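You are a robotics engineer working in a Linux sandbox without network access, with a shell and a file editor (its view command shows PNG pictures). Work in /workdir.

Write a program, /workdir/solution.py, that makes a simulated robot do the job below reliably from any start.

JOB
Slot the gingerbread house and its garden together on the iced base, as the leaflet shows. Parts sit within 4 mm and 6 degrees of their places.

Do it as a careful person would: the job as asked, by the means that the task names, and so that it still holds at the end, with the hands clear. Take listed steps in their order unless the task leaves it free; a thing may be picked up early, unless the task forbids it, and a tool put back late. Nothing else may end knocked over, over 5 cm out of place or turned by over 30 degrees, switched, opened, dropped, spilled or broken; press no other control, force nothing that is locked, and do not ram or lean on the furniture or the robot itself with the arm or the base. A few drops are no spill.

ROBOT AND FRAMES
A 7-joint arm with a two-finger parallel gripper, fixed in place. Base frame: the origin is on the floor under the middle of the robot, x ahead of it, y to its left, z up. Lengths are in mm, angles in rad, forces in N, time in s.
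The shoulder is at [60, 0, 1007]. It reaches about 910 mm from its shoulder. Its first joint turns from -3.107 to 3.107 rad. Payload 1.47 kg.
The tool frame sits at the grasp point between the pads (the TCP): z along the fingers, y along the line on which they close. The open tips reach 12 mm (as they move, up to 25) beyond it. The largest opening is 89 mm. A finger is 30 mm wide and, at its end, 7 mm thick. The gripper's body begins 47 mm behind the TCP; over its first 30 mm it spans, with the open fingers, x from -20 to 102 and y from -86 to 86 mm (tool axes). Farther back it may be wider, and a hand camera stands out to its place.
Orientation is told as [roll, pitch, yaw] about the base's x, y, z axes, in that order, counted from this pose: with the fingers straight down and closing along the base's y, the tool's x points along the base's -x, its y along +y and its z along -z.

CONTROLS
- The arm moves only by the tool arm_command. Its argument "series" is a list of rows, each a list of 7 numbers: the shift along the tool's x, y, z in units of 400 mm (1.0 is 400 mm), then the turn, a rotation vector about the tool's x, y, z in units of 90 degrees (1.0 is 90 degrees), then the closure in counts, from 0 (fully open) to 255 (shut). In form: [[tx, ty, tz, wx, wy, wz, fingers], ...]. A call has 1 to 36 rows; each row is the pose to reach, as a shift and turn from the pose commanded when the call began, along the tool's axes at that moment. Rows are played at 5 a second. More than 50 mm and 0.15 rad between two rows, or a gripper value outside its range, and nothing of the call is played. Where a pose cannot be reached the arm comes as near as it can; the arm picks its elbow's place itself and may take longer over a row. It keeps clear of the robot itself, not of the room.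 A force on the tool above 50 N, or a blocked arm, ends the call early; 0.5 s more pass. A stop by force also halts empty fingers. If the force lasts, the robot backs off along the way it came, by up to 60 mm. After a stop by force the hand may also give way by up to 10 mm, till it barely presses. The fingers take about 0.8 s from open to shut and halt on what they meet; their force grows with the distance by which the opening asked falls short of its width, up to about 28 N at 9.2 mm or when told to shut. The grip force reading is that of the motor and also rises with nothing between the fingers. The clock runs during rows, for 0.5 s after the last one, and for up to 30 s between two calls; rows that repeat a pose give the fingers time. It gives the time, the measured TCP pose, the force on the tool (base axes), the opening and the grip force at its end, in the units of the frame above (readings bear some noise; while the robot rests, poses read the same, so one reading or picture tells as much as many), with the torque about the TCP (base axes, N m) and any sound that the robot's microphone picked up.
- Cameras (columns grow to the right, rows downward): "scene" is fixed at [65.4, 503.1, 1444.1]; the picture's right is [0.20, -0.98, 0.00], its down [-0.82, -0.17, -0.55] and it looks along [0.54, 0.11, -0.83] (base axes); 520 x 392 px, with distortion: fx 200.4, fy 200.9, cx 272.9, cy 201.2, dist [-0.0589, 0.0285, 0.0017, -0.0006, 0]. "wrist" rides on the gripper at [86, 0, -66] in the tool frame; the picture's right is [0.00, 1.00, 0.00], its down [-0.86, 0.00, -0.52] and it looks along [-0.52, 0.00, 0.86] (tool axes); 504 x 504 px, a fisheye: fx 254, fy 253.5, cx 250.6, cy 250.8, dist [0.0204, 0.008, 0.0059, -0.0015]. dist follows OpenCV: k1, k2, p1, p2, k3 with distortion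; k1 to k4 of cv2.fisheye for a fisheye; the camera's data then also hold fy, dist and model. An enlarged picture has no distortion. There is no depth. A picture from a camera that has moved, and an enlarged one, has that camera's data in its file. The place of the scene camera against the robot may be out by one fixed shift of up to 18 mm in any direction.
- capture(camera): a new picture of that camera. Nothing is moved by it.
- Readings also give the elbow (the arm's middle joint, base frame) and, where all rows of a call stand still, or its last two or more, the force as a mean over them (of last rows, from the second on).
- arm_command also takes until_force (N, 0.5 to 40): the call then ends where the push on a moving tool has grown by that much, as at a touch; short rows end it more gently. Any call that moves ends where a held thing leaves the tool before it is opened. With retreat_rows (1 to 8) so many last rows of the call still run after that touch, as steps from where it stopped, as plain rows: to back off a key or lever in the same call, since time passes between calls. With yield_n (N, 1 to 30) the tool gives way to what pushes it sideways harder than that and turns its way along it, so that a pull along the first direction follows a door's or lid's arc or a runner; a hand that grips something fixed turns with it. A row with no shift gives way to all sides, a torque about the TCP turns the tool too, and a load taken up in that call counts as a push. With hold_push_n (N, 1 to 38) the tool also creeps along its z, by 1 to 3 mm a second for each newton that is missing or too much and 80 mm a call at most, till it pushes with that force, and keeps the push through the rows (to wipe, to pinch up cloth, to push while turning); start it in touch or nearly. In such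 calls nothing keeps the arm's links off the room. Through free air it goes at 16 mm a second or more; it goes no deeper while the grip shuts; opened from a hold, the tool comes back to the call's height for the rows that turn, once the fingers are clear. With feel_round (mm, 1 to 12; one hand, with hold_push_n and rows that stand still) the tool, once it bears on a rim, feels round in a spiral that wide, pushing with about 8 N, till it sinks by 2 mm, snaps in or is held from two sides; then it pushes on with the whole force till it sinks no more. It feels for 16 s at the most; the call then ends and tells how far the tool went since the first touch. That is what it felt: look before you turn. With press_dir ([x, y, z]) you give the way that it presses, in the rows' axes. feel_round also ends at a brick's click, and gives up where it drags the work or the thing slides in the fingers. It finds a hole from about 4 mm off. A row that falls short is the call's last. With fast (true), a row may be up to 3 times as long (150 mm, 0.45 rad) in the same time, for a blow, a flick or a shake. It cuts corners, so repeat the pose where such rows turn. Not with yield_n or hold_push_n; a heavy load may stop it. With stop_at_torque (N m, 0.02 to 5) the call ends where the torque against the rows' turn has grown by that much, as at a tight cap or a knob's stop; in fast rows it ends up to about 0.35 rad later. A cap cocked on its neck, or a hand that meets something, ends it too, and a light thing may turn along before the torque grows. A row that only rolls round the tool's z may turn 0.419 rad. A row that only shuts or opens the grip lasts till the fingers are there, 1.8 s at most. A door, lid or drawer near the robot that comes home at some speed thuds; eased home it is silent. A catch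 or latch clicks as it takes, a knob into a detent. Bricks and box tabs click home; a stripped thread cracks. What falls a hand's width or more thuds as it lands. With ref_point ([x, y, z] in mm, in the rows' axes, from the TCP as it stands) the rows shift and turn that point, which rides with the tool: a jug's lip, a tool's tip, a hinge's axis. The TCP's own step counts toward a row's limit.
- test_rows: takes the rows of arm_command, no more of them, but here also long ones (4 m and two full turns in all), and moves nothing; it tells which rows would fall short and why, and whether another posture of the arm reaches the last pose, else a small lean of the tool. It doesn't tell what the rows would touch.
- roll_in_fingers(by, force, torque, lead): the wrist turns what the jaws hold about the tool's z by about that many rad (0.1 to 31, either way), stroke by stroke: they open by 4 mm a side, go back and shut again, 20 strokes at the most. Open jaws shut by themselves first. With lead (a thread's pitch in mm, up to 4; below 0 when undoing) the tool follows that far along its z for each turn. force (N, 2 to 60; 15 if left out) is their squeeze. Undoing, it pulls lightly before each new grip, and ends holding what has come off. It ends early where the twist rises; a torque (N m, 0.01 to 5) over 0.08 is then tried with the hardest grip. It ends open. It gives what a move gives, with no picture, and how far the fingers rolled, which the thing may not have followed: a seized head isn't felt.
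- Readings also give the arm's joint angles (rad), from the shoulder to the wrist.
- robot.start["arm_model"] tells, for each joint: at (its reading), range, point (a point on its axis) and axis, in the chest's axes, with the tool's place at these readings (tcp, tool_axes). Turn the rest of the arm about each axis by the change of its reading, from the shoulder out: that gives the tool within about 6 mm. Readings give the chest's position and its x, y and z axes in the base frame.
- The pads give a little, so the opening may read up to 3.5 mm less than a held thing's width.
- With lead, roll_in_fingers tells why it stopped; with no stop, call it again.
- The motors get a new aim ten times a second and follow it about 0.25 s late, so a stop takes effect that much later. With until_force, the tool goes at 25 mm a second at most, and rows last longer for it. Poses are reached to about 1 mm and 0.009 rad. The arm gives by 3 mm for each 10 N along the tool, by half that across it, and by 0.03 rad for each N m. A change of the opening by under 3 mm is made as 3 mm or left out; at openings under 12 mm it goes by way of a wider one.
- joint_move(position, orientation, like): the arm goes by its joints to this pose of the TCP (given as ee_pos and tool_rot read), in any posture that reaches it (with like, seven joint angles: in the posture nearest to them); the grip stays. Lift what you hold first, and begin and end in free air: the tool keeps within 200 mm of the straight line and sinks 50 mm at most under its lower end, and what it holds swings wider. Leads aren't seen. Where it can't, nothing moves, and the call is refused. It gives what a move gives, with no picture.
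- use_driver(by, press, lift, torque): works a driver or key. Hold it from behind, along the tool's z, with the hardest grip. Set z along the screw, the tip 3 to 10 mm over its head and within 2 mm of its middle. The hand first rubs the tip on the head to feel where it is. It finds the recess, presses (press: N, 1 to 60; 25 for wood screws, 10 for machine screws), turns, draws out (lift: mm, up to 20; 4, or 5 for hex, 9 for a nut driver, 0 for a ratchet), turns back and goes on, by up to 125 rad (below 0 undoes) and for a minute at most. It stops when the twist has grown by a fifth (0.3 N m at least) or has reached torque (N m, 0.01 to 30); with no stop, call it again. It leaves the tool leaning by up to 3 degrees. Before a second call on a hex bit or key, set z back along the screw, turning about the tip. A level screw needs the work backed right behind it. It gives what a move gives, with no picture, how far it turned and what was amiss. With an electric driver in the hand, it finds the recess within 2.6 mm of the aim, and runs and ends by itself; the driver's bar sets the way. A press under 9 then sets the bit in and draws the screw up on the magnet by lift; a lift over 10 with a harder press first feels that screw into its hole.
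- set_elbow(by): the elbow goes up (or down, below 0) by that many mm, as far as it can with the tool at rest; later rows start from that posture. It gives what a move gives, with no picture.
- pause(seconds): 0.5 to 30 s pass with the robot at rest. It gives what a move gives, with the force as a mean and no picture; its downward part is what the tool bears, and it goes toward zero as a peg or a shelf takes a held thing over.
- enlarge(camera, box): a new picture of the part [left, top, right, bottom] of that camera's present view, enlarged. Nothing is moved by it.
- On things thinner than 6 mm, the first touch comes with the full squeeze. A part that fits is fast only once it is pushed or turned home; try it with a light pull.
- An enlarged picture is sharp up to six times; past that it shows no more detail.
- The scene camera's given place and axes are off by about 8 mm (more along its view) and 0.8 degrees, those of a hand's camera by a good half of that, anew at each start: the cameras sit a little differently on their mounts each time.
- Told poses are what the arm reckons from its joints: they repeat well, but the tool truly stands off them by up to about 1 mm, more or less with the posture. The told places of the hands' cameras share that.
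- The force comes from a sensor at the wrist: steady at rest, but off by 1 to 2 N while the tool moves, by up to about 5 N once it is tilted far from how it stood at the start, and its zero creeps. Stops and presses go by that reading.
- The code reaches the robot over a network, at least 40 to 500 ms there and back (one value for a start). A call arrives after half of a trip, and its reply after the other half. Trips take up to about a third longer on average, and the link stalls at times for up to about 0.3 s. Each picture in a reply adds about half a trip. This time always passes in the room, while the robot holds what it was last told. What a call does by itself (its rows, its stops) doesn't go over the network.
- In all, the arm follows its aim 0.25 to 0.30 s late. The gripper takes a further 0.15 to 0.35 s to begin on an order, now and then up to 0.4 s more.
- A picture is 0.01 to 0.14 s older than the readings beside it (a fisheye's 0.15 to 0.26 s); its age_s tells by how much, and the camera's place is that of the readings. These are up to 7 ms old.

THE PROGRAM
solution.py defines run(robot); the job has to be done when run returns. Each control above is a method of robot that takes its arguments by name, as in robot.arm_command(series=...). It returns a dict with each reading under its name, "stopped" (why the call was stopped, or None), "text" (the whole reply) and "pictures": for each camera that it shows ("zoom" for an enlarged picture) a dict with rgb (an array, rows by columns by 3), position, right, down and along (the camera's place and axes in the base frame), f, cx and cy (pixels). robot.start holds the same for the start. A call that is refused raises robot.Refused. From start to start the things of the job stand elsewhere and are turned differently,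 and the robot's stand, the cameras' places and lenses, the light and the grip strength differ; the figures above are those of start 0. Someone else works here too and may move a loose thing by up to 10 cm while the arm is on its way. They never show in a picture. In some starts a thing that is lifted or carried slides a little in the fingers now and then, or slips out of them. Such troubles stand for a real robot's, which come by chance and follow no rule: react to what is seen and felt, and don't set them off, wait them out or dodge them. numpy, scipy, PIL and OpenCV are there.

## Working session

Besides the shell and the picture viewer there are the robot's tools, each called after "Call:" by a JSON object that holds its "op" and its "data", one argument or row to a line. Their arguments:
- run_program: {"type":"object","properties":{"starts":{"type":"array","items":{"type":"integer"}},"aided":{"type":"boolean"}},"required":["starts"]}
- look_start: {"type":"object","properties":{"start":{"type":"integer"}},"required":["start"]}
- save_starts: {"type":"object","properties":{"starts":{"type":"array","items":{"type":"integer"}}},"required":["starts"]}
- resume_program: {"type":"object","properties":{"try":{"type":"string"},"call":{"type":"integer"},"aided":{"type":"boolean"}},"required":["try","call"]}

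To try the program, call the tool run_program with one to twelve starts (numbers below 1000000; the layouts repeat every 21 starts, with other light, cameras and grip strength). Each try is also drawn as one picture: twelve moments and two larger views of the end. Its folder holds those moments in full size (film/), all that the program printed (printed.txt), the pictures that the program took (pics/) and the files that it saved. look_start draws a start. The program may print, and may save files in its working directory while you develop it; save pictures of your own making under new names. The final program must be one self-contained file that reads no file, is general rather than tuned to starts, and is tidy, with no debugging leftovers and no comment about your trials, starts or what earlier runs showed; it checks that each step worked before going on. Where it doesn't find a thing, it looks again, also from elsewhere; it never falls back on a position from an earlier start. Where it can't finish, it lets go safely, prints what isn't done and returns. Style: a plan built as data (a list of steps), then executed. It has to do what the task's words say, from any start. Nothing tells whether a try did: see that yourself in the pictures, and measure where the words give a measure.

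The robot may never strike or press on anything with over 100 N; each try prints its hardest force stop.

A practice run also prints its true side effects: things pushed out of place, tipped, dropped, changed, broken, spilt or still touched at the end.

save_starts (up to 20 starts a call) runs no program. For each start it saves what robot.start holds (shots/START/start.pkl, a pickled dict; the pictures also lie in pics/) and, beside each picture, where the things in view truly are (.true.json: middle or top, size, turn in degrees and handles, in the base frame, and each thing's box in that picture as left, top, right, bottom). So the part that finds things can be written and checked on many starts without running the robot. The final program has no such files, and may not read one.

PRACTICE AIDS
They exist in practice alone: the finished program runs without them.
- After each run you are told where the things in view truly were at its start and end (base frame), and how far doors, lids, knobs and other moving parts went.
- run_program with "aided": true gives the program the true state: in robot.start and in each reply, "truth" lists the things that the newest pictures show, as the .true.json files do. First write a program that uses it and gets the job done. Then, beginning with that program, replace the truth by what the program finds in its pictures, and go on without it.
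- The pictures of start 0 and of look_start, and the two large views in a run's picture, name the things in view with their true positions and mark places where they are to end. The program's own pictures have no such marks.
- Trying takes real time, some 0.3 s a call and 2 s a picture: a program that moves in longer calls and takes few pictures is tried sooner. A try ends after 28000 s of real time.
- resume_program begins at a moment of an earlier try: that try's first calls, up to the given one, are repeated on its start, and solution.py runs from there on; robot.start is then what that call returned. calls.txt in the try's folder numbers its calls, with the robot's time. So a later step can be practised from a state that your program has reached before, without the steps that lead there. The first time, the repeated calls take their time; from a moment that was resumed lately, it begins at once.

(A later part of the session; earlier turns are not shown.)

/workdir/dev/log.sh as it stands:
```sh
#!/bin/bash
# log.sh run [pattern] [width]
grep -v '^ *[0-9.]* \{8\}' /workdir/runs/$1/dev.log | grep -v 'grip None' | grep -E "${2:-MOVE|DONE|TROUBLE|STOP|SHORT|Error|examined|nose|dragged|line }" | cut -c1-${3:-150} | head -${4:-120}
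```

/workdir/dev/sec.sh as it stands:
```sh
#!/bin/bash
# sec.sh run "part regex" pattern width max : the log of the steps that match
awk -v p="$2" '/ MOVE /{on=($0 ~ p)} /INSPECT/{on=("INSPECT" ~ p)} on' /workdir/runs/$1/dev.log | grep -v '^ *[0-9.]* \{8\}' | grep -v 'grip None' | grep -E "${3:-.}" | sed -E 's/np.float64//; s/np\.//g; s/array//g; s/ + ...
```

```bash
cd /workdir && for s in 0 1 3 4; do echo == $s; dev/log.sh 035_start$s "DONE|TROUBLE|FAILED|Error|INSPECT|inspected.*False|UNTANG|SOUNDED" 130 70; done; ls runs/035_start0/pics 2>/dev/null | wc -l
```

```text
== 0
 172.8 DONE left side wall [ 0.19 -0.07  0.1   0.16 -0.17 -0.29] rounds 1
 233.0 DONE right side wall [-0.57 -0.19  0.12  0.05  0.13  0.06] rounds 1
 300.1 DONE door [-0.3  -0.68  0.07 -0.14 -0.28  0.04] rounds 1
 363.4 DONE back gable [ 0.21 -0.86  0.03 -0.23  0.07 -0.04] rounds 1
 425.4 DONE front gable [ 0.12  0.9  -0.11  0.2  -0.25 -0.18] rounds 1
 505.5 DONE snowman [-0.07  0.37  1.18 -0.43  0.2   3.94] rounds 1
 573.5 DONE left roof panel [-0.33  0.39 -0.57  0.35  0.3  -0.12] rounds 1
 622.7 DONE right roof panel [ 0.31 -0.2  -0.97  0.31  1.73 -0.73] rounds 1
 712.1 DONE chimney [ 0.17  0.56 -0.33 -0.28 -0.17 -0.74] rounds 2
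 775.5   SOUNDED True IH [  1.6  -0.7 -22.5  -0.   -0.2   0. ]
 870.4 DONE left dark tree half [-0.17 -0.02 -0.22  0.06 -0.27  0.11] rounds 2
 924.0 DONE right dark tree half [ 0.13  0.41 -0.18  0.28 -0.2   0.21] rounds 1
 981.8 DONE left light tree half [-0.37 -0.73 -0.33 -0.47  0.32  0.17] rounds 1
1039.3 DONE right light tree half [-0.19  0.61 -0.05  0.22  0.22 -0.77] rounds 1
1062.6 TROUBLE the arm didn't get through
1707.2 FAILED left candy cane
1751.4   SOUNDED False IH [-0.4 -0.3  2.8 -0.  -3.5  0. ]
1844.2 DONE right candy cane [-0.62 -0.36  0.51 -0.34  5.69  0.18] rounds 2
1897.6 DONE left fence [ 0.18  0.85 -0.26  0.94 -0.04 -0.24] rounds 1
1952.8 DONE right fence [ 0.75  0.31 -0.32  1.27 -0.01  0.22] rounds 1
1952.8 INSPECT
2066.5 INSPECT
== 1
 166.9 TROUBLE the base isn't where it was
 217.2 DONE left side wall [ 0.35 -1.58  0.18 -1.29  0.18 -0.  ] rounds 2
 269.9 DONE right side wall [-0.02 -0.22  0.2  -0.02  0.07  0.1 ] rounds 1
 344.9   SOUNDED True IH [ 1.  -0.1 -0.5 -0.   0.4  0. ]
 383.5   SOUNDED False IH [ 1.   0.  -0.5  0.   0.4 -0. ]
 449.6 DONE door [-0.11  0.34  0.2   0.11  0.27  0.13] rounds 1
 593.0 DONE back gable [ 0.24 -0.83  0.14 -0.62 -0.01 -0.24] rounds 2
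 652.8 TROUBLE something rests on the front gable
 666.3 TROUBLE something rests on the front gable
 683.7 TROUBLE something rests on the front gable
 697.1 TROUBLE something rests on the front gable
 716.6 TROUBLE something rests on the front gable
 729.9 TROUBLE something rests on the front gable
 747.4 TROUBLE something rests on the front gable
 761.3 TROUBLE something rests on the front gable
 780.7 TROUBLE something rests on the front gable
 794.1 FAILED front gable
 848.1 DONE snowman [-0.13  0.34  1.26 -0.59  0.42 -0.04] rounds 1
 966.9 DONE left dark tree half [ 0.43 -0.49 -0.28 -0.01  0.05  0.49] rounds 2
1018.2 DONE right dark tree half [-0.56 -0.49 -0.45 -0.41  0.84 -0.63] rounds 1
1084.9 DONE left light tree half [-0.03  0.56  0.3   0.45  0.45 -1.23] rounds 1
1147.3 DONE right light tree half [ 0.2   1.06 -0.01  0.33  0.17 -0.98] rounds 1
1200.2 DONE left candy cane [ 0.64  0.23  0.51  0.2   4.43 -0.31] rounds 1
1245.1 DONE right candy cane [-0.73 -0.13  0.62  0.66  5.57 -0.32] rounds 1
1294.8 DONE left fence [ 0.51 -0.91 -0.23 -0.25 -0.08 -0.36] rounds 1
1343.6 DONE right fence [ 0.2  -0.77 -1.3   0.17  0.36 -0.08] rounds 1
1343.6 INSPECT
1377.0   inspected front gable False
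1401.9   inspected left roof panel False
1411.2   inspected right roof panel False
1418.8   inspected chimney False
1488.0 INSPECT
== 3
 185.7 DONE left side wall [ 0.24  1.   -0.05  0.47 -0.04 -0.27] rounds 1
 235.2 DONE right side wall [ 0.78  1.41 -0.37  0.72 -0.1  -0.3 ] rounds 1
 306.5   SOUNDED False IH [ 0.7  0.   0.  -0.  -0.  -0. ]
 352.1 DONE door [-0.21 -0.66 -0.09 -0.2  -0.17 -0.53] rounds 1
 413.1 DONE back gable [-0.44  0.64 -0.18 -0.16 -0.12  0.31] rounds 1
 482.7 DONE front gable [ 0.61  0.24 -0.49 -0.17 -0.43 -0.7 ] rounds 1
 540.1 DONE snowman [ 0.14 -0.36  1.02 -0.11 -0.47  1.54] rounds 1
 600.1 DONE left roof panel [-0.33 -0.15 -0.97  0.01  0.01  0.05] rounds 1
 664.6 DONE right roof panel [ 0.15  0.89 -0.28 -0.95 -0.52 -0.56] rounds 1
 706.7 DONE chimney [-0.2   0.47 -0.44 -0.32 -0.12 -0.92] rounds 1
 754.8 DONE left dark tree half [ 1.06 -0.39 -0.49 -0.31 -0.46 -0.93] rounds 1
 806.0 DONE right dark tree half [ 0.68 -0.15 -0.1   0.43 -0.56  1.13] rounds 1
 864.3 DONE left light tree half [-0.96 -0.04 -0.52 -0.26  0.63  0.26] rounds 1
 917.1 DONE right light tree half [-0.66  0.38 -0.67  0.06  0.38 -0.25] rounds 1
 973.4 DONE left candy cane [-0.76  0.08  0.54 -1.2   5.73 -0.11] rounds 1
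1023.5 DONE right candy cane [-0.62 -0.33  0.48 -0.13  5.61  0.38] rounds 1
1081.8 DONE left fence [ 0.4   0.04 -0.47  0.13  0.14 -0.68] rounds 1
1137.3 DONE right fence [ 0.3   0.72 -0.22  0.24 -0.04 -0.19] rounds 1
1137.3 INSPECT
1335.4 INSPECT
== 4
 186.2   SOUNDED False IH [-0.2  0.2  0.1  0.  -0.2 -0.1]
 206.4 DONE left side wall [-0.34  0.62  0.11  0.07 -0.07 -0.12] rounds 1
 225.6 TROUBLE the arm didn't get through
 263.6 TROUBLE no grip suits the right side wall
 302.0 TROUBLE no grip suits the right side wall
 340.1 TROUBLE no grip suits the right side wall
 378.2 TROUBLE no grip suits the right side wall
 414.6 FAILED right side wall
 461.4 DONE door [-0.89 -0.26 -0.12 -0.14  0.17  0.09] rounds 1
 516.6 DONE snowman [-0.76  0.65  1.31  1.07  0.71 -3.66] rounds 1
 569.1 DONE left dark tree half [ 0.36  0.22  0.1   0.48  0.17 -0.3 ] rounds 1
 612.9 DONE right dark tree half [-0.4  -0.51 -0.15 -0.07  0.09  0.03] rounds 1
 679.2 DONE left light tree half [ 0.76 -0.83 -0.11 -0.46 -0.44 -0.55] rounds 1
 737.4 DONE right light tree half [-0.62  0.66 -0.1   0.53  0.38 -1.5 ] rounds 1
 797.3   SOUNDED False IH [-0.5  0.2  1.1  0.   2.3 -0. ]
 834.4 DONE left candy cane [-0.52  0.27  0.43  0.93  5.62  0.09] rounds 1
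 877.4 DONE right candy cane [-0.54  0.12  0.34 -0.98  5.71  0.43] rounds 1
 923.8 DONE left fence [-0.04  1.25 -0.81  1.35  0.39 -0.22] rounds 1
 969.7 DONE right fence [ 0.39  1.1  -0.48  1.61  0.33 -0.05] rounds 1
 969.7 INSPECT
 977.8   UNTANGLED [-0.3  -0.24 -0.02  1.79  0.    1.58  0.  ]
1011.1   inspected back gable False
1030.3   inspected front gable False
1050.3   inspected snowman False
1061.2   inspected left roof panel False
1068.8   inspected right roof panel False
1079.1   inspected chimney False
1188.9 DONE snowman [ 0.73  0.65  1.55  1.17 -1.04  0.57] rounds 2
1188.9 INSPECT
0
```

View /workdir/runs/035_start3/film.png

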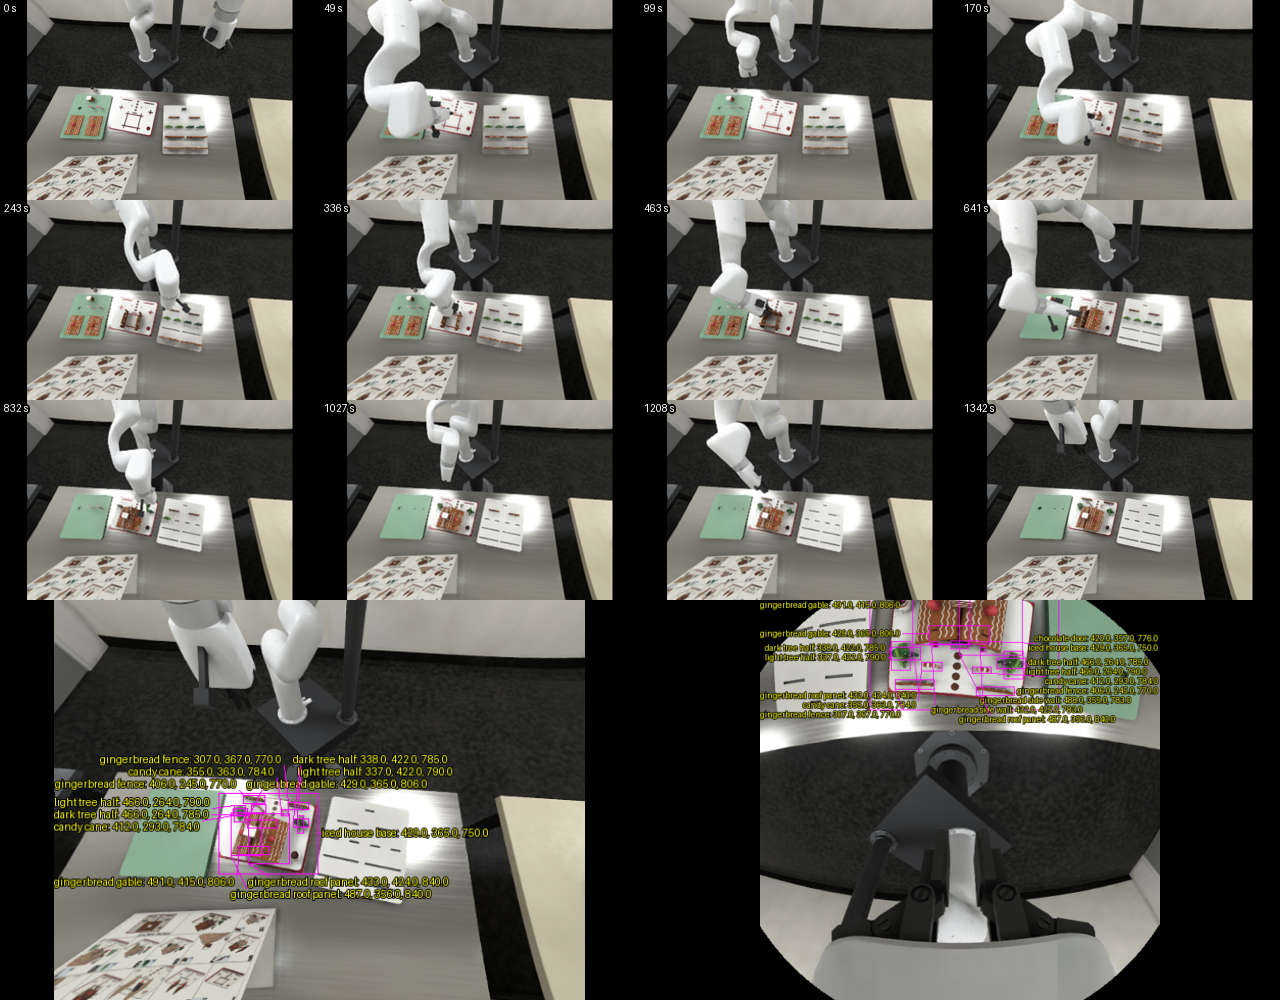

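```bash
cd /workdir && dev/sec.sh 035_start0 "left candy" "grip|TROUBLE|STOP|PROBE|examined|held|RECOG|closed|SOUND|SHORT|measured" 170 90
```

```text
1039.3 grip (([17., 0., 69.]), ([-1. , 0. , 0.2]), 'lean 12 10 cost 4.3', 'w', (8.0), 'to', ([-34., -58., -9.])) 3.6s
1050.0 measured True TRUE [-2.7 0.8 0.9] yaw -0.2 tilt 2
1052.6 measured True TRUE [-2.8 0.7 0.9] yaw -0.2 tilt 2
1058.0 closed 8.1 F 27.9 joints [ 0.28 0.46 0.02 1.87 0.23 0.92 -2.2 ]
1062.6 STOP  5: the held thing left the tool; the commanded pose is [-0.5, 0.4, -0.3] w 0.0
1062.6 TROUBLE the arm didn't get through
1078.5 RECOGNISE (True_, True_) [550. 194. 768.] [591.1 202.7 764.1] [ 0.03 -1. -0.01] TRUE [-0.9 0. 2.4] yaw -0.4 tilt 90
1104.1 examined True [-308.6 -24.8 12. -50.5 92.7 -92.7] TRUE [-1. -0.1 2.4] yaw -0.7 tilt 90
1119.0 examined True [ 0.1 0.4 0.1 0.3 0.1 -2.1] TRUE [ 0.2 -1.6 -0.1] yaw 2.3 tilt 0
1136.1 examined True [-0.5 -0.4 0.3 -0.1 0.2 0.5] TRUE [ 1.7 -0.1 -0.7] yaw -0.2 tilt 0
1148.0 examined True [-0.9 -0.8 -0.1 -0.2 0.9 -0. ] TRUE [1.2 0.7 0. ] yaw -0.7 tilt 0
1164.1 examined True [-0.6 0.9 -0.1 -1. -0.5 -1. ] TRUE [-0.5 -1.1 0. ] yaw 1.3 tilt 0
1170.0 grip (([ 0., -25., 45.]), ([0. , 0.7, 0.7]), 'lean 45 45 cost 16.6', 'w', (8.0), 'to', ([-34., -58., -9.])) 2.4s
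1179.8 measured True TRUE [-1.2 -0.1 3.2] yaw -1.2 tilt 90
1183.5 measured True TRUE [-1.2 -0.1 3.5] yaw -1.3 tilt 90
1189.2 closed 8.1 F 28.5 joints [ 0.46 0.87 0.27 1.4 -0.85 1.49 -0.67]
1197.8 held [ 1.21 0.16 27.15 -0.51 -0.01 -120.15] IH [ 0.5 -0.2 0. 0.6 -0.1 -0. ] w 8.1 TRUE [-2.4 2.5 2.3] yaw 0.5 tilt 1
1201.7 held [ -0.89 -1.04 14.8 -0.31 -0.5 -120.3 ] IH [ 0.5 -0. -0. 1.2 -0.1 -0.1] w 8.1 TRUE [-2.6 1.6 2. ] yaw 0.6 tilt 2
1219.9 STOP  11: force [-0.7, -0.1, 0.2] w 8.1
1219.9 PROBE [0. 0.] at [ 0.19 0.52 -1.84 -0.11 -0.06 -0.05] F [0.03 0.2 0.7 ] end 0.1
1228.9 examined True [ -1.2 0.5 1.4 5.7 4.2 -118.9] TRUE [-1.7 2.5 -0.6] yaw -0.6 tilt 7
1228.9 grip (([ 5., 0., 81.]), ([-1., 0., 0.]), 'lean 6 0 cost 10.0', 'w', (8.0), 'to', ([-34., -58., -9.])) 3.2s
1228.9 grip (([-2., 0., 69.]), ([-1. , 0. , -0.2]), 'lean 4 10 cost 4.6', 'w', (8.0), 'to', ([-34., -58., -9.])) 16.3s
1257.9 measured True TRUE [-1.8 0.9 -0.6] yaw 0.8 tilt 7
1260.2 measured True TRUE [-1.8 1.2 -0.6] yaw 1.6 tilt 7
1266.0 closed 8.1 F 28.1 joints [ 0.16 0.4 0.78 2.12 -0.5 0.74 -2.03]
1272.2 held [ -0.15 0.3 25.83 0.07 -0.27 -149.89] IH [-0. 0. 0. 0.1 0.3 -0. ] w 8.1 TRUE [-1.4 1. 0. ] yaw 0.2 tilt 1
1278.0 held [ -0.86 -0.1 13.66 -0.32 0.03 -149.88] IH [-0.1 -0. 0. 0.1 0.3 -0. ] w 8.1 TRUE [-2. 0.5 -0.7] yaw 0.2 tilt 0
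1290.7 STOP  9: forcee [-0.6, 0.1, 1.0] w 8.1
1290.7 PROBE [0. 0.] at [-0.08 0.27 0.46 -0.08 -0.11 0.12] F [-0.22 0.02 1.3 ] end 0.1
1297.6 examined True [ 0.8 0.7 0.8 9.3 4.6 -146.9] TRUE [-1.5 0.2 -0.5] yaw -1.4 tilt 8
1297.6 grip (([-6., 0., 64.]), ([-0.9, 0. , -0.5]), 'lean 22 30 cost 5.3', 'w', (8.0), 'to', ([-34., -58., -9.])) 20.5s
1325.2 measured True TRUE [-1.8 -0.4 -0.5] yaw -1.2 tilt 8
1327.5 measured True TRUE [-1.4 0. -0.5] yaw -1.8 tilt 8
1332.8 closed 8.1 F 27.9 joints [ 0.32 0.4 0.75 2.13 -0.93 0.86 -1.16]
1337.8 held [ -1.68 0.13 26.94 2.64 1.41 -149.95] IH [ 2.3 -0.3 0. -0. 2.1 0. ] w 8.1 TRUE [-3.3 0.9 1.1] yaw 0.3 tilt 1
1344.0 held [ 0.57 -0.43 14.3 0.6 -0.1 -150.03] IH [ 2.4 -0.3 -0. -0. 2.3 0. ] w 8.1 TRUE [-3.2 1. 1.1] yaw 0.4 tilt 1
1358.5 STOP  10: force [0.4, 0.0, 0.1] w 8.1
1358.5 PROBE [0. 0.] at [ 0.2 -0.02 -0.28 0.18 0.29 0.2 ] F [0.56 0.21 0.4 ] end -0.2
1365.2 examined True [ 0.7 0.5 0.8 9.8 5.5 -147.4] TRUE [-1.4 -0. -0.1] yaw -1.8 tilt 9
1365.2 grip (([-6., 0., 64.]), ([-0.9, 0. , -0.5]), 'lean 22 30 cost 5.5', 'w', (8.0), 'to', ([-34., -58., -9.])) 19.6s
1391.6 measured True TRUE [-1.7 0. -0.1] yaw -0.8 tilt 9
1393.9 measured True TRUE [-1.7 0.1 -0.1] yaw -1.3 tilt 9
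1399.5 closed 8.1 F 27.8 joints [ 0.38 0.4 0.69 2.11 -0.88 0.88 -1.17]
1404.4 held [ 0.16 -0.06 27.17 -0.28 -0.73 -150.12] IH [-0.3 -0.2 -0. 0. -0.2 0. ] w 8.1 TRUE [-1.2 0.3 -0.2] yaw 0.5 tilt 1
1410.4 held [ -0.08 -0.37 14.08 0.26 -0.22 -150.12] IH [-0.2 -0.2 -0. 0. -0.1 0. ] w 8.1 TRUE [-1.2 1.2 0. ] yaw 0.5 tilt 1
1423.2 STOP  9: forcee [-0.5, 0.0, 0.1] w 8.1
1423.2 PROBE [0. 0.] at [-0.35 1.04 0.38 0.21 0.14 -0.12] F [-0.06 -0.13 0.8 ] end -0.1
1430.1 examined True [ 0.3 0.4 0.6 9.5 5.2 -147.1] TRUE [-1.5 0.2 -0.2] yaw -2.1 tilt 9
1430.1 grip (([-6., 0., 64.]), ([-0.9, 0. , -0.5]), 'lean 22 30 cost 5.5', 'w', (8.0), 'to', ([-34., -58., -9.])) 20.4s
1457.4 measured True TRUE [-1.9 0.1 -0.2] yaw -1.5 tilt 9
1459.7 measured True TRUE [-1.6 0.2 -0.2] yaw -2.1 tilt 9
1465.2 closed 8.1 F 27.6 joints [ 0.4 0.38 0.66 2.12 -0.87 0.85 -1.18]
1470.2 held [ 0.62 -0.69 26.81 0.57 -0.26 -149.85] IH [ 0.4 -0.3 0. -0. 0.8 0. ] w 8.1 TRUE [-2. 0. 0.] yaw 0.2 tilt 0
1476.2 held [ -0.08 0.33 13.86 0.27 0.34 -149.8 ] IH [ 0.5 -0.4 0. -0. 0.8 0. ] w 8.1 TRUE [-1.8 0.2 0.3] yaw 0.2 tilt 0
1490.8 STOP  10: force [-0.5, 0.1, 0.6] w 8.1
1490.8 PROBE [0. 0.] at [-0.7 -0.08 -0.03 -0.19 0.2 -0.25] F [ 0. -0. 0.8] end -0.0
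1497.8 examined True [ 0.6 0.7 0.6 9.4 5.8 -151.5] TRUE [-1.5 0.7 -0.1] yaw -1.6 tilt 9
1497.8 grip (([-6., 0., 67.]), ([-0.9, 0. , -0.5]), 'lean 22 30 cost 6.0', 'w', (8.0), 'to', ([-34., -58., -9.])) 20.9s
1525.6 measured True TRUE [-2.4 0.6 -0.2] yaw -1.2 tilt 9
1527.9 measured True TRUE [-1.8 0.6 -0.1] yaw -1.0 tilt 9
1533.4 closed 8.1 F 27.9 joints [ 0.45 0.39 0.63 2.08 -0.82 0.91 -1.14]
1538.4 held [ 0.67 0.49 27.19 1.05 0.28 -150.02] IH [ 0.2 -0.2 0. 0. 0.8 0. ] w 8.1 TRUE [-1.8 0.9 0.1] yaw 0.4 tilt 1
1544.4 held [ 0.24 0.16 14.28 -0.15 -0.14 -149.98] IH [ 0.2 -0.2 0. 0. 0.8 0. ] w 8.1 TRUE [-1.7 1.1 0. ] yaw 0.3 tilt 1
1556.9 STOP  8: forcee [-0.6, 0.0, -0.5] w 8.1
1556.9 PROBE [0. 0.] at [-0.18 -0.06 0.42 -0.08 0.27 0.05] F [ 0.16 -0.15 0.1 ] end -0.3
1563.8 examined True [ 0.5 0.6 0.8 9.6 5.9 -151.1] TRUE [-1.7 0.7 -0.2] yaw -1.0 tilt 9
1563.8 grip (([-6., 0., 67.]), ([-0.9, 0. , -0.5]), 'lean 22 30 cost 6.0', 'w', (8.0), 'to', ([-34., -58., -9.])) 21.3s
1591.9 measured True TRUE [-2.1 0.4 -0.3] yaw -0.6 tilt 9
1594.4 measured True TRUE [-1.7 0.7 -0.2] yaw -0.3 tilt 9
1600.1 closed 8.1 F 28.4 joints [ 0.47 0.39 0.6 2.08 -0.81 0.9 -1.15]
1605.1 held [ -0.49 0.38 27.01 1.25 0.5 -150.2 ] IH [ 0.7 -0.3 0. -0. 0.7 0. ] w 8.1 TRUE [-2.6 0.7 0.1] yaw -0.4 tilt 1
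1611.3 held [ 0.35 0.69 14.24 0.11 0.51 -150.23] IH [ 0.8 -0.4 0. -0. 0.8 0. ] w 8.1 TRUE [-2.4 0.7 -0.2] yaw -0.4 tilt 0
1629.6 STOP  9: forcee [-0.6, 0.0, 0.2] w 8.1
1629.6 PROBE [0. 0.] at [-0.04 0.77 -0.26 0.2 0.12 -0.08] F [0.14 0.48 0.6 ] end -0.1
1636.6 examined True [ 0.4 0.6 0.3 9.9 5.3 -145.5] TRUE [-2.1 0.8 0.1] yaw -1.7 tilt 9
1636.6 grip (([-6., 0., 64.]), ([-0.9, 0. , -0.5]), 'lean 22 30 cost 5.4', 'w', (8.0), 'to', ([-34., -58., -9.])) 21.9s
1665.4 measured True TRUE [-2.3 0.6 0.1] yaw -0.8 tilt 9
1667.7 measured True TRUE [-2.7 1.1 0. ] yaw -0.7 tilt 9
1673.0 closed 8.1 F 27.9 joints [ 0.48 0.35 0.56 2.14 -0.83 0.81 -1.22]
1678.0 held [ -0.05 -0.19 26.76 1.13 0.53 -149.68] IH [ 0.6 -0.3 0. -0. 0.7 0. ] w 8.1 TRUE [-2.5 0.7 0.3] yaw 0.0 tilt 0
1684.2 held [ -0.66 0.03 14.66 0.12 0.32 -150.18] IH [ 0.6 -0.3 0. -0. 0.8 0. ] w 8.1 TRUE [-2.4 0.3 0.6] yaw 0.5 tilt 1
1700.3 STOP  8: forcee [-0.6, -0.6, 0.3] w 8.1
1700.3 PROBE [0. 0.] at [ 0.04 0.31 0.09 0.04 -0.08 -0.04] F [ 0.08 -0.5 0.5 ] end 0.2
1707.2 examined True [ 0.5 0.8 0.8 9.6 5.4 -146.4] TRUE [-1.8 1.1 -0.1] yaw -1.8 tilt 9
```

```bash
cd /workdir && dev/sec.sh 035_start1 "gable" "MOVE|grip|TROUBLE|STOP|PROBE|examined|held|RECOG|closed|SOUND|SHORT|felt|guarded" 170 48; echo; dev/sec.sh 035_start4 "right side" "grip|TROUBLE|STOP|PROBE|examined|held|RECOG|closed|SOUND|SHORT|measured|misfit" 170 20
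```

```text
 449.6 MOVE back gable
 449.6 grip (([ 2., 0., 66.]), ([ 1. , 0. , -0.2]), 'lean 10 10 cost 1.4', 'w', (6.0), 'to', ([-0., 80., -9.])) 0.2s
 461.6 guarded True None [-0.4, 0.1, -0.2]
 463.1 closed 5.3 F 26.2 joints [1.15 0.92 0.04 1.13 0.16 1.02 1.99]
 468.3 held [ 0.12 0.21 80.61 -0.01 -0.11 0.07] IH [ 0.1 0.1 -0. -0. 0. -0. ] w 4.8 TRUE [-2.5 0.2 0.4] yaw 0.4 tilt 0
 480.2 guarded True [-0.45 -0.53 14. -0.01 -0.22 0.07] [-0.2, 0.2, -0.5]
 480.2 held [-0.1 -0.75 13.31 -0.01 -0.15 0.09] IH [ 0.1 0.3 0. -0. 0.1 -0. ] w 4.8 TRUE [-2.5 0.1 0.5] yaw 0.4 tilt 0
 487.6 PROBE [0. 0.] at [ 0.16 0.71 7.82 0.38 0.25 -0.04] F [ 2.41 -0.09 2.39] end -2.5
 489.3 held [-0.52 1.11 13.21 0.33 0.32 0.03] IH [ 0.1 0.3 0. 0. 0.1 -0. ] w 4.8 TRUE [-2.8 0.8 0.7] yaw 0.4 tilt 1
 498.8 PROBE [ 0.8 -0.1] at [ 0.65 0.25 8.4 0.05 -0.2 -0.37] F [-0.3 -0.26 1.8 ] end -2.5
 500.5 held [ 1.29 0.06 13.27 0.08 -0.75 -0.4 ] IH [ 0.1 0.1 0. 0. 0.6 -0. ] w 4.8 TRUE [-2.1 -0.2 0.3] yaw -0.2 tilt 0
 512.6 PROBE [1.7 0.2] at [ 1.66 0.34 7.29 0.14 0.23 -0.18] F [0.53 0.3 2.2 ] end -2.5
 518.8 examined True [-1.4 0.7 4.3 0.2 4.3 0.1] TRUE [-0.1 0.2 0.8] yaw 0.3 tilt 4
 530.9 examined True [-1.3 0.2 4.4 -0.1 4.3 0.2] TRUE [-0.5 0.5 0.7] yaw 0.2 tilt 4
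 530.9 grip (([ 0., 0., 66.]), ([-1., 0., 0.]), 'lean 4 0 cost 1.7', 'w', (6.0), 'to', ([ 0., 80., -9.])) 0.2s
 542.5 guarded True None [-0.4, 0.1, -0.2]
 543.8 closed 4.8 F 26.7 joints [ 0.69 1.01 0.37 0.98 -0.24 1.2 -1.47]
 556.3 held [-1.92 0.72 79.51 -0.19 0.14 0.21] IH [ 0. 0.2 -0. 0. -0. -0. ] w 4.8 TRUE [ 0.8 -0.4 0.5] yaw 0.2 tilt 0
 569.2 guarded True [ 0.22 -0.68 13.71 -0.25 0.14 0.09] [-0.4, 0.2, -0.4]
 569.2 held [ 0.61 -0.56 13.97 -0.21 -0.31 0.08] IH [ 0. 0.3 0. -0. -0.5 -0. ] w 4.8 TRUE [ 0.5 -0.1 0.8] yaw 0.3 tilt 0
 585.7 STOP  10: force [-0.1, 0.1, 0.2] w 4.8
 585.7 guarded False [ 0.26 0.56 -0.12 0.25 -0.2 -0.39] [-0.1, 0.1, 0.2]
 585.7 PROBE [0. 0.] at [ 0.26 0.56 -0.12 0.25 -0.2 -0.39] F [-0.44 -0.1 0.8 ] end 2.5
 593.0 examined True [ 0.2 -0.8 0.1 -0.6 -0. -0.2] TRUE [ 0.2 0.7 -0.1] yaw -0.4 tilt 0
 593.0 MOVE front gable
 593.0 grip (([ 3., 0., 93.]), ([ 0.8, 0. , -0.6]), 'lean 40 40 cost 3.2', 'w', (6.0), 'to', ([-0., 0., -9.])) 0.2s
 604.0 guarded True None [-0.3, -0.2, 0.3]
 605.9 closed 4.8 F 26.3 joints [1.14 1.05 0.19 0.99 0.61 0.83 1.74]
 611.9 held [ 0.35 0.12 78.83 -0.21 0.08 0.06] IH [-0. 0.2 0. -0. -0. -0. ] w 4.8 TRUE [-0.8 0.7 0.4] yaw 0.4 tilt 0
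 623.5 guarded True [ 0.57 0.04 14.51 -0.08 -0.44 0.06] [-0.2, 0.0, -0.3]
 623.5 held [-1.11 0.23 14.11 -0.14 0.95 0.04] IH [ 0. 0. 0. 0.1 -1.3 -0. ] w 4.8 TRUE [-0.4 0.5 0.8] yaw 0.4 tilt 0
 634.3 PROBE [0. 0.] at [ 0.28 0.02 6.46 -0.36 -0.37 -0.07] F [-0.57 -0.09 2.1 ] end 2.5
 640.8 examined True [ 1.8 0.8 4.4 0.1 -4.3 -1.1] TRUE [-0.2 -0.4 0.7] yaw 0.5 tilt 4
 652.8 examined True [ 1.7 1.3 4.3 0.1 -4.3 -0.7] TRUE [-0.3 -0.7 0.8] yaw 0.1 tilt 4
 652.8 TROUBLE something rests on the front gable
 666.3 examined True [ 1.9 0.9 4.8 0.2 -4.3 -0.2] TRUE [-0.6 -0.6 0.4] yaw -0.4 tilt 4
 666.3 TROUBLE something rests on the front gable
 683.7 examined True [ 1.7 1.2 4.4 0.1 -4.3 -0.6] TRUE [-0.2 -0.9 0.8] yaw -0.0 tilt 4
 683.7 TROUBLE something rests on the front gable
 697.1 examined True [ 1.9 0.2 4.6 -0.1 -4.4 0.5] TRUE [-0.7 0. 0.5] yaw -1.1 tilt 4
 697.1 TROUBLE something rests on the front gable
 713.5 SHORT [ 2.79 -1.17 -0.9 0.06 0.2 0.03] [ 0.72 0.03 0.21 2.3 -0.26 0.6 -0.48] allow a turn about the tool's z of: [3.491, -2.443] chest position: [0.0, 0.1, 1006.9]
 716.6 examined True [ 1.8 0.8 4.4 -0.5 -4.4 -0.3] TRUE [-0.2 -1.2 0.7] yaw -0.3 tilt 4
 716.6 TROUBLE something rests on the front gable
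 729.9 examined True [ 2. 0.9 4.9 0.2 -4.3 -0.1] TRUE [-0.6 -0.7 0.3] yaw -0.5 tilt 4
 729.9 TROUBLE something rests on the front gable
 747.4 examined True [ 1.7 1.2 4.4 0. -4.3 -0.6] TRUE [-0.2 -0.8 0.8] yaw -0.0 tilt 4
 747.4 TROUBLE something rests on the front gable

 206.4 grip (([14., 0., 65.]), ([ 0.9, 0. , -0.3]), 'lean 20 20 cost 2.6', 'w', (6.0), 'to', ([45., 40., -9.])) 1.2s
 213.9 measured True TRUE [0.8 0.1 0.4] yaw 0.3 tilt 0
 216.3 measured True TRUE [1.2 0.1 0.4] yaw 0.4 tilt 0
 221.4 closed 5.6 F 26.7 joints [0.39 0.84 0.23 1.35 0.14 0.73 2.16]
 225.6 STOP  5: the held thing left the tool; the commanded pose is [0.5, 0.1, -0.1] w 1.7
 225.6 TROUBLE the arm didn't get through
 241.6 RECOGNISE (True_, True_) [639. 426. 768.] [611.2 419. 762.2] [ 0. 1. -0.] TRUE [1. 0.8 0. ] yaw 0.4 tilt 90
 261.4 examined True [ -65.6 -405.3 11. 72.3 64.4 64.3] TRUE [0.9 0.4 0. ] yaw 0.3 tilt 90
 263.6 misfits rack []
 263.6 TROUBLE no grip suits the right side wall
 280.9 RECOGNISE (True_, True_) [611. 419. 768.] [611.5 418.8 761.8] [-0.01 -1. 0.01] TRUE [-0.8 -1.2 0.3] yaw 0.6 tilt 90
 299.0 examined True [ 65.8 405.3 11. -72.3 -64.4 64.4] TRUE [-0.8 -0.4 0.2] yaw 0.2 tilt 90
 302.0 misfits rack []
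 302.0 TROUBLE no grip suits the right side wall
 320.2 RECOGNISE (True_, True_) [611. 419. 768.] [611.1 419.1 762. ] [-0. -1. 0.01] TRUE [-1.1 -1. -0.1] yaw 0.4 tilt 90
 337.2 examined True [ 65.6 405.2 11. -72.3 -64.4 64.4] TRUE [-0.7 -0.4 0.1] yaw 0.2 tilt 90
 340.1 misfits rack []
 340.1 TROUBLE no grip suits the right side wall
 358.3 RECOGNISE (True_, True_) [611. 419. 768.] [610.7 418.8 762.5] [ 0.01 -1. -0. ] TRUE [-0.7 -0.5 -0.4] yaw 0.1 tilt 90
 375.3 examined True [ 65.8 405.1 11. -72.3 -64.4 64.4] TRUE [-0.6 -0.4 0.3] yaw 0.2 tilt 90
```

```bash
cd /workdir && dev/sec.sh 035_start1 "door" "MOVE|grip|TROUBLE|STOP|PROBE|examined|held|RECOG|closed|SOUND|SHORT|felt|guarded" 150 48; dev/sec.sh 035_start4 "snowman|INSPECT" "MOVE|nose|examined|inspected" 150 48
```

```text
 269.9 MOVE door
 269.9 grip (([ 0., 0., 42.]), ([-1., 0., 0.]), 'lean 0 0 cost 0.4', 'w', (6.0), 'to', ([ -0., -12., -9.])) 1.5s
 287.3 guarded True None [-0.3, -0.2, -0.1]
 288.7 closed 6.0 F 27.3 joints [ 1.14 0.6 0.46 1.81 -0.35 0.81 -0.46]
 299.1 held [ 2.68 1.17 20.92 0.15 -1.73 0.03] IH [ 3.4 0.1 -5.1 0. -1.9 -0. ] w 6.0 TRUE [-3.5 -0.4 5.5] yaw 0.4 tilt 0
 326.2 felt True 3.7
 328.2 held [-3.24 4.83 16.57 0.1 2.39 -0.06] IH [ 1. -0.1 -0.5 -0. 0.4 0. ] w 6.0 TRUE [-1.3 -0.3 0.6] yaw 0.5 tilt 2
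 343.2 felt True 8.2
 344.9 SOUNDED True IH [ 1. -0.1 -0.5 -0. 0.4 0. ]
 351.6 PROBE [0. 0.] at [-0.13 0.02 7.92 0.1 -0.13 0.34] F [0.11 1.13 4.2 ] end -0.7
 353.3 held [ 0.03 0.07 13.32 0.05 -0.23 0.34] IH [ 1. 0. -0.5 0. 0.4 -0. ] w 6.0 TRUE [-0.8 -0.1 1. ] yaw 0.2 tilt 0
 363.3 PROBE [0.8 0.3] at [ 0.57 0.34 7.52 -0.07 0.05 -0.29] F [0.03 0.28 1.6 ] end -0.0
 381.7 felt True 7.5
 383.5 SOUNDED False IH [ 1. 0. -0.5 0. 0.4 -0. ]
 385.0 held [ 0.45 4.86 17.17 -0.02 0.22 -0.3 ] IH [ 1.2 -0.1 -0.5 -0. 0.6 0. ] w 6.0 TRUE [-1.8 0.2 1.2] yaw -0.2 tilt 0
 398.6 PROBE [-0.7 0.7] at [-0.85 0.28 7.67 -0.14 0.33 -0.13] F [-0.05 0.22 2.1 ] end -0.3
 400.4 held [-0.29 0.37 13.07 -0.11 0.29 -0.08] IH [ 1.2 0. -0.5 -0. 0.6 -0. ] w 6.0 TRUE [-1.4 0.4 1.4] yaw 0.6 tilt 0
 412.1 PROBE [1.3 0. ] at [ 0.92 0.06 7.37 -0.16 0.35 0.04] F [ 0.25 -0.31 1.5 ] end -0.6
 413.8 held [ 0.84 -0.06 13.63 -0.21 0.28 -0. ] IH [ 1.2 -0.1 -0.5 -0. 0.6 0. ] w 6.0 TRUE [-1.2 0.5 0.8] yaw 0.5 tilt 1
 428.8 PROBE [0. 1.1] at [-0.19 0.89 7.23 -0.04 0.06 -0. ] F [0.17 1.05 4.6 ] end -0.6
 430.7 held [-0.15 1.43 12.88 0. 0.1 -0.08] IH [ 1.2 0. -0.5 -0. 0.6 -0. ] w 6.0 TRUE [-0.7 -0.1 1.6] yaw 0.6 tilt 0
 443.1 STOP  11: force [-0.2, 0.2, -0.1] w 6.0
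 443.1 guarded False [ 1.67 0.34 -1.52 0. 0.1 -0.08] [-0.2, 0.2, -0.1]
 443.1 PROBE [1.6 0.8] at [ 1.67 0.34 -1.52 0. 0.1 -0.08] F [-0.3 -0.11 0.3 ] end 0.9
 449.6 examined True [-0.1 0.3 0.2 0.1 0.3 0.1] TRUE [ 0.6 -0.3 -0.5] yaw 0.4 tilt 0
 461.4 MOVE snowman
 516.6 nose True [599.96 167.84 752.87] [-0.02 -0.01 1. ] -95.2
 516.6 examined True [-0.8 0.7 1.3 1.1 0.7 -3.7] 
 986.9 examined True [-0.6 0.8 0. 0.2 0. 0.3] TRUE [ 0.1 -1. 0.4] yaw -0.7 tilt 0
 986.9 inspected left side wall True
 997.4 examined True [-0.8 -0.2 -0.1 0.3 0. -0.7] TRUE [0.4 0.3 0. ] yaw 0.3 tilt 0
 997.4 inspected door True
1011.1 examined True [-234. 67. -3.2 0.2 -0. -6.7] TRUE [ 0.8 -0.5 0.5] yaw 0.4 tilt 0
1011.1 inspected back gable False
1030.3 examined True [-364.7 162.1 -3.2 0.2 -0. -6.7] TRUE [ 1. -0.3 0.5] yaw 0.3 tilt 0
1030.3 inspected front gable False
1041.3 nose True [599.03 167.46 752.95] [-0. -0.01 1. ] -98.1
1041.3 examined True [-0.7 -0.3 1.4 0.1 0.4 -6.3] 
1050.3 nose True [598.99 167.31 752.96] [-0.01 -0.01 1. ] -99.6
1050.3 examined True [-0.6 0. 1.4 0.4 0.4 -7.8] 
1050.3 inspected snowman False
1061.2 examined True [ 158.5 29.3 -225.5 0.6 39.9 1.7] TRUE [0.3 0. 0.4] yaw -0.0 tilt 0
1061.2 inspected left roof panel False
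1068.8 examined True [292.5 33.6 153. -0.7 -39.9 1.7] TRUE [ 0.6 -0.4 0.4] yaw -0.1 tilt 0
1068.8 inspected right roof panel False
1079.1 examined True [ 300.2 -144.5 -98. -0.1 -0.1 1.2] 
1079.1 inspected chimney False
1089.8 examined True [ 0.3 0.5 -0.3 0.6 0.3 0.6] TRUE [-0.6 -0.4 0.7] yaw -1.0 tilt 0
1089.8 inspected left dark tree half True
1089.8 inspected right dark tree half True
1105.5 examined True [ 0.7 -0.4 -0.4 0.3 -0.3 0.5] TRUE [-0.2 1.3 0.8] yaw -0.9 tilt 0
1105.5 inspected left light tree half True
1113.8 examined True [-0.7 -0.2 -0.2 -0.2 0.3 0.1] TRUE [ 0.2 -0.3 0.6] yaw -0.5 tilt 0
1113.8 inspected right light tree half True
1122.0 examined True [ 0.5 -0. 0.3 0.8 4.5 1.4] TRUE [-0.9 -0.3 0.5] yaw -0.9 tilt 6
1122.0 inspected left candy cane True
1131.1 examined True [ 0. 0.6 0.4 -1. 5. -0.9] TRUE [-1.1 0.5 0.5] yaw 1.7 tilt 6
1131.1 inspected right candy cane True
1144.1 examined True [ 0.3 -0.4 0.1 -0.4 -0. -0.1] TRUE [0.9 0.7 0.2] yaw -0.3 tilt 0
1144.1 inspected left fence True
1152.4 examined True [ 0.5 0.5 -0.3 0.8 -0. 0. ] TRUE [-0.5 -0.1 0.5] yaw -0.3 tilt 0
1152.4 inspected right fence True
1152.4 MOVE snowman
1188.9 nose False [599.46 165.93 753.13] [-0.02 0.02 1. ] -91.1
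1188.9 examined True [ 0.7 0.6 1.5 1.2 -1. 0.6] 
```

```bash
cd /workdir && cat dev/fits.py && grep -E "fit[0-9]+ .*snowman" runs/035_start4/dev.log | cut -c1-110 | awk '$1>460 && $1<520 || $1>1030 && $1<1052 || $1>1152'
```

```text
"""fits.py RUN n1 n2 ... : the fit pictures side by side in v/a.png"""
import sys,cv2,numpy as np
ims=[]
for k in sys.argv[2:]:
    a=cv2.imread(f'/workdir/runs/{sys.argv[1]}/fit{int(k):03d}.jpg')
    for j in range(0,a.shape[1],504):
        b=np.pad(a[:,j:j+504],((0,504-a.shape[0]),(0,0),(0,0))).copy(); cv2.putText(b,k,(4,16),0,.6,(0,255,255),2); ims.append(b)
n=min(len(ims),3 if len(ims)!=4 else 2)
while len(ims)%n: ims.append(np.zeros_like(ims[0]))
cv2.imwrite('/workdir/v/a.png',np.vstack([np.hstack(ims[i:i+n]) for i in range(0,len(ims),n)]))
 474.1   fit102 0.1s snowman 156/0.91
 477.0   fit103 0.1s snowman 163/0.92
 494.1   fit104 0.3s base 258/1.00 snowman 90/0.85 left_side_wall 100/0.95
 497.1   fit105 0.3s base 219/0.99 snowman 88/0.84 left_side_wall 78/0.94
 516.6   fit106 0.5s base 367/0.98 left_side_wall 247/0.97 snowman 285/0.84
1041.3   fit208 1.0s base 448/0.88 left_side_wall 305/0.96 door 14/1.17 snowman 326/0.90 left_dark_tree_half 6
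1050.3   fit209 1.3s base 518/0.93 left_side_wall 341/0.98 door 25/0.93 snowman 304/0.88 left_dark_tree_half 7
1157.9   fit225 1.1s base 471/0.94 left_side_wall 119/0.90 door 89/0.78 snowman 136/0.90 left_dark_tree_half 8
1160.6   fit226 0.6s base 175/0.85 left_side_wall 94/0.83 door 24/0.88 snowman 132/0.85 left_dark_tree_half 84
1169.5   fit227 0.4s base 130/0.92 snowman 82/0.85 left_side_wall 59/0.83 left_dark_tree_half 43/0.78 left_lig
1172.7   fit228 0.4s base 115/0.88 snowman 82/0.84 left_side_wall 50/0.93 left_dark_tree_half 32/0.73 left_lig
1188.9   fit229 0.9s base 284/0.84 left_side_wall 156/0.95 snowman 291/0.86 left_dark_tree_half 102/0.55 left_
```

```bash
cd /workdir && python3 dev/fits.py 035_start4 106 208 229
```

```text
(no output)
```

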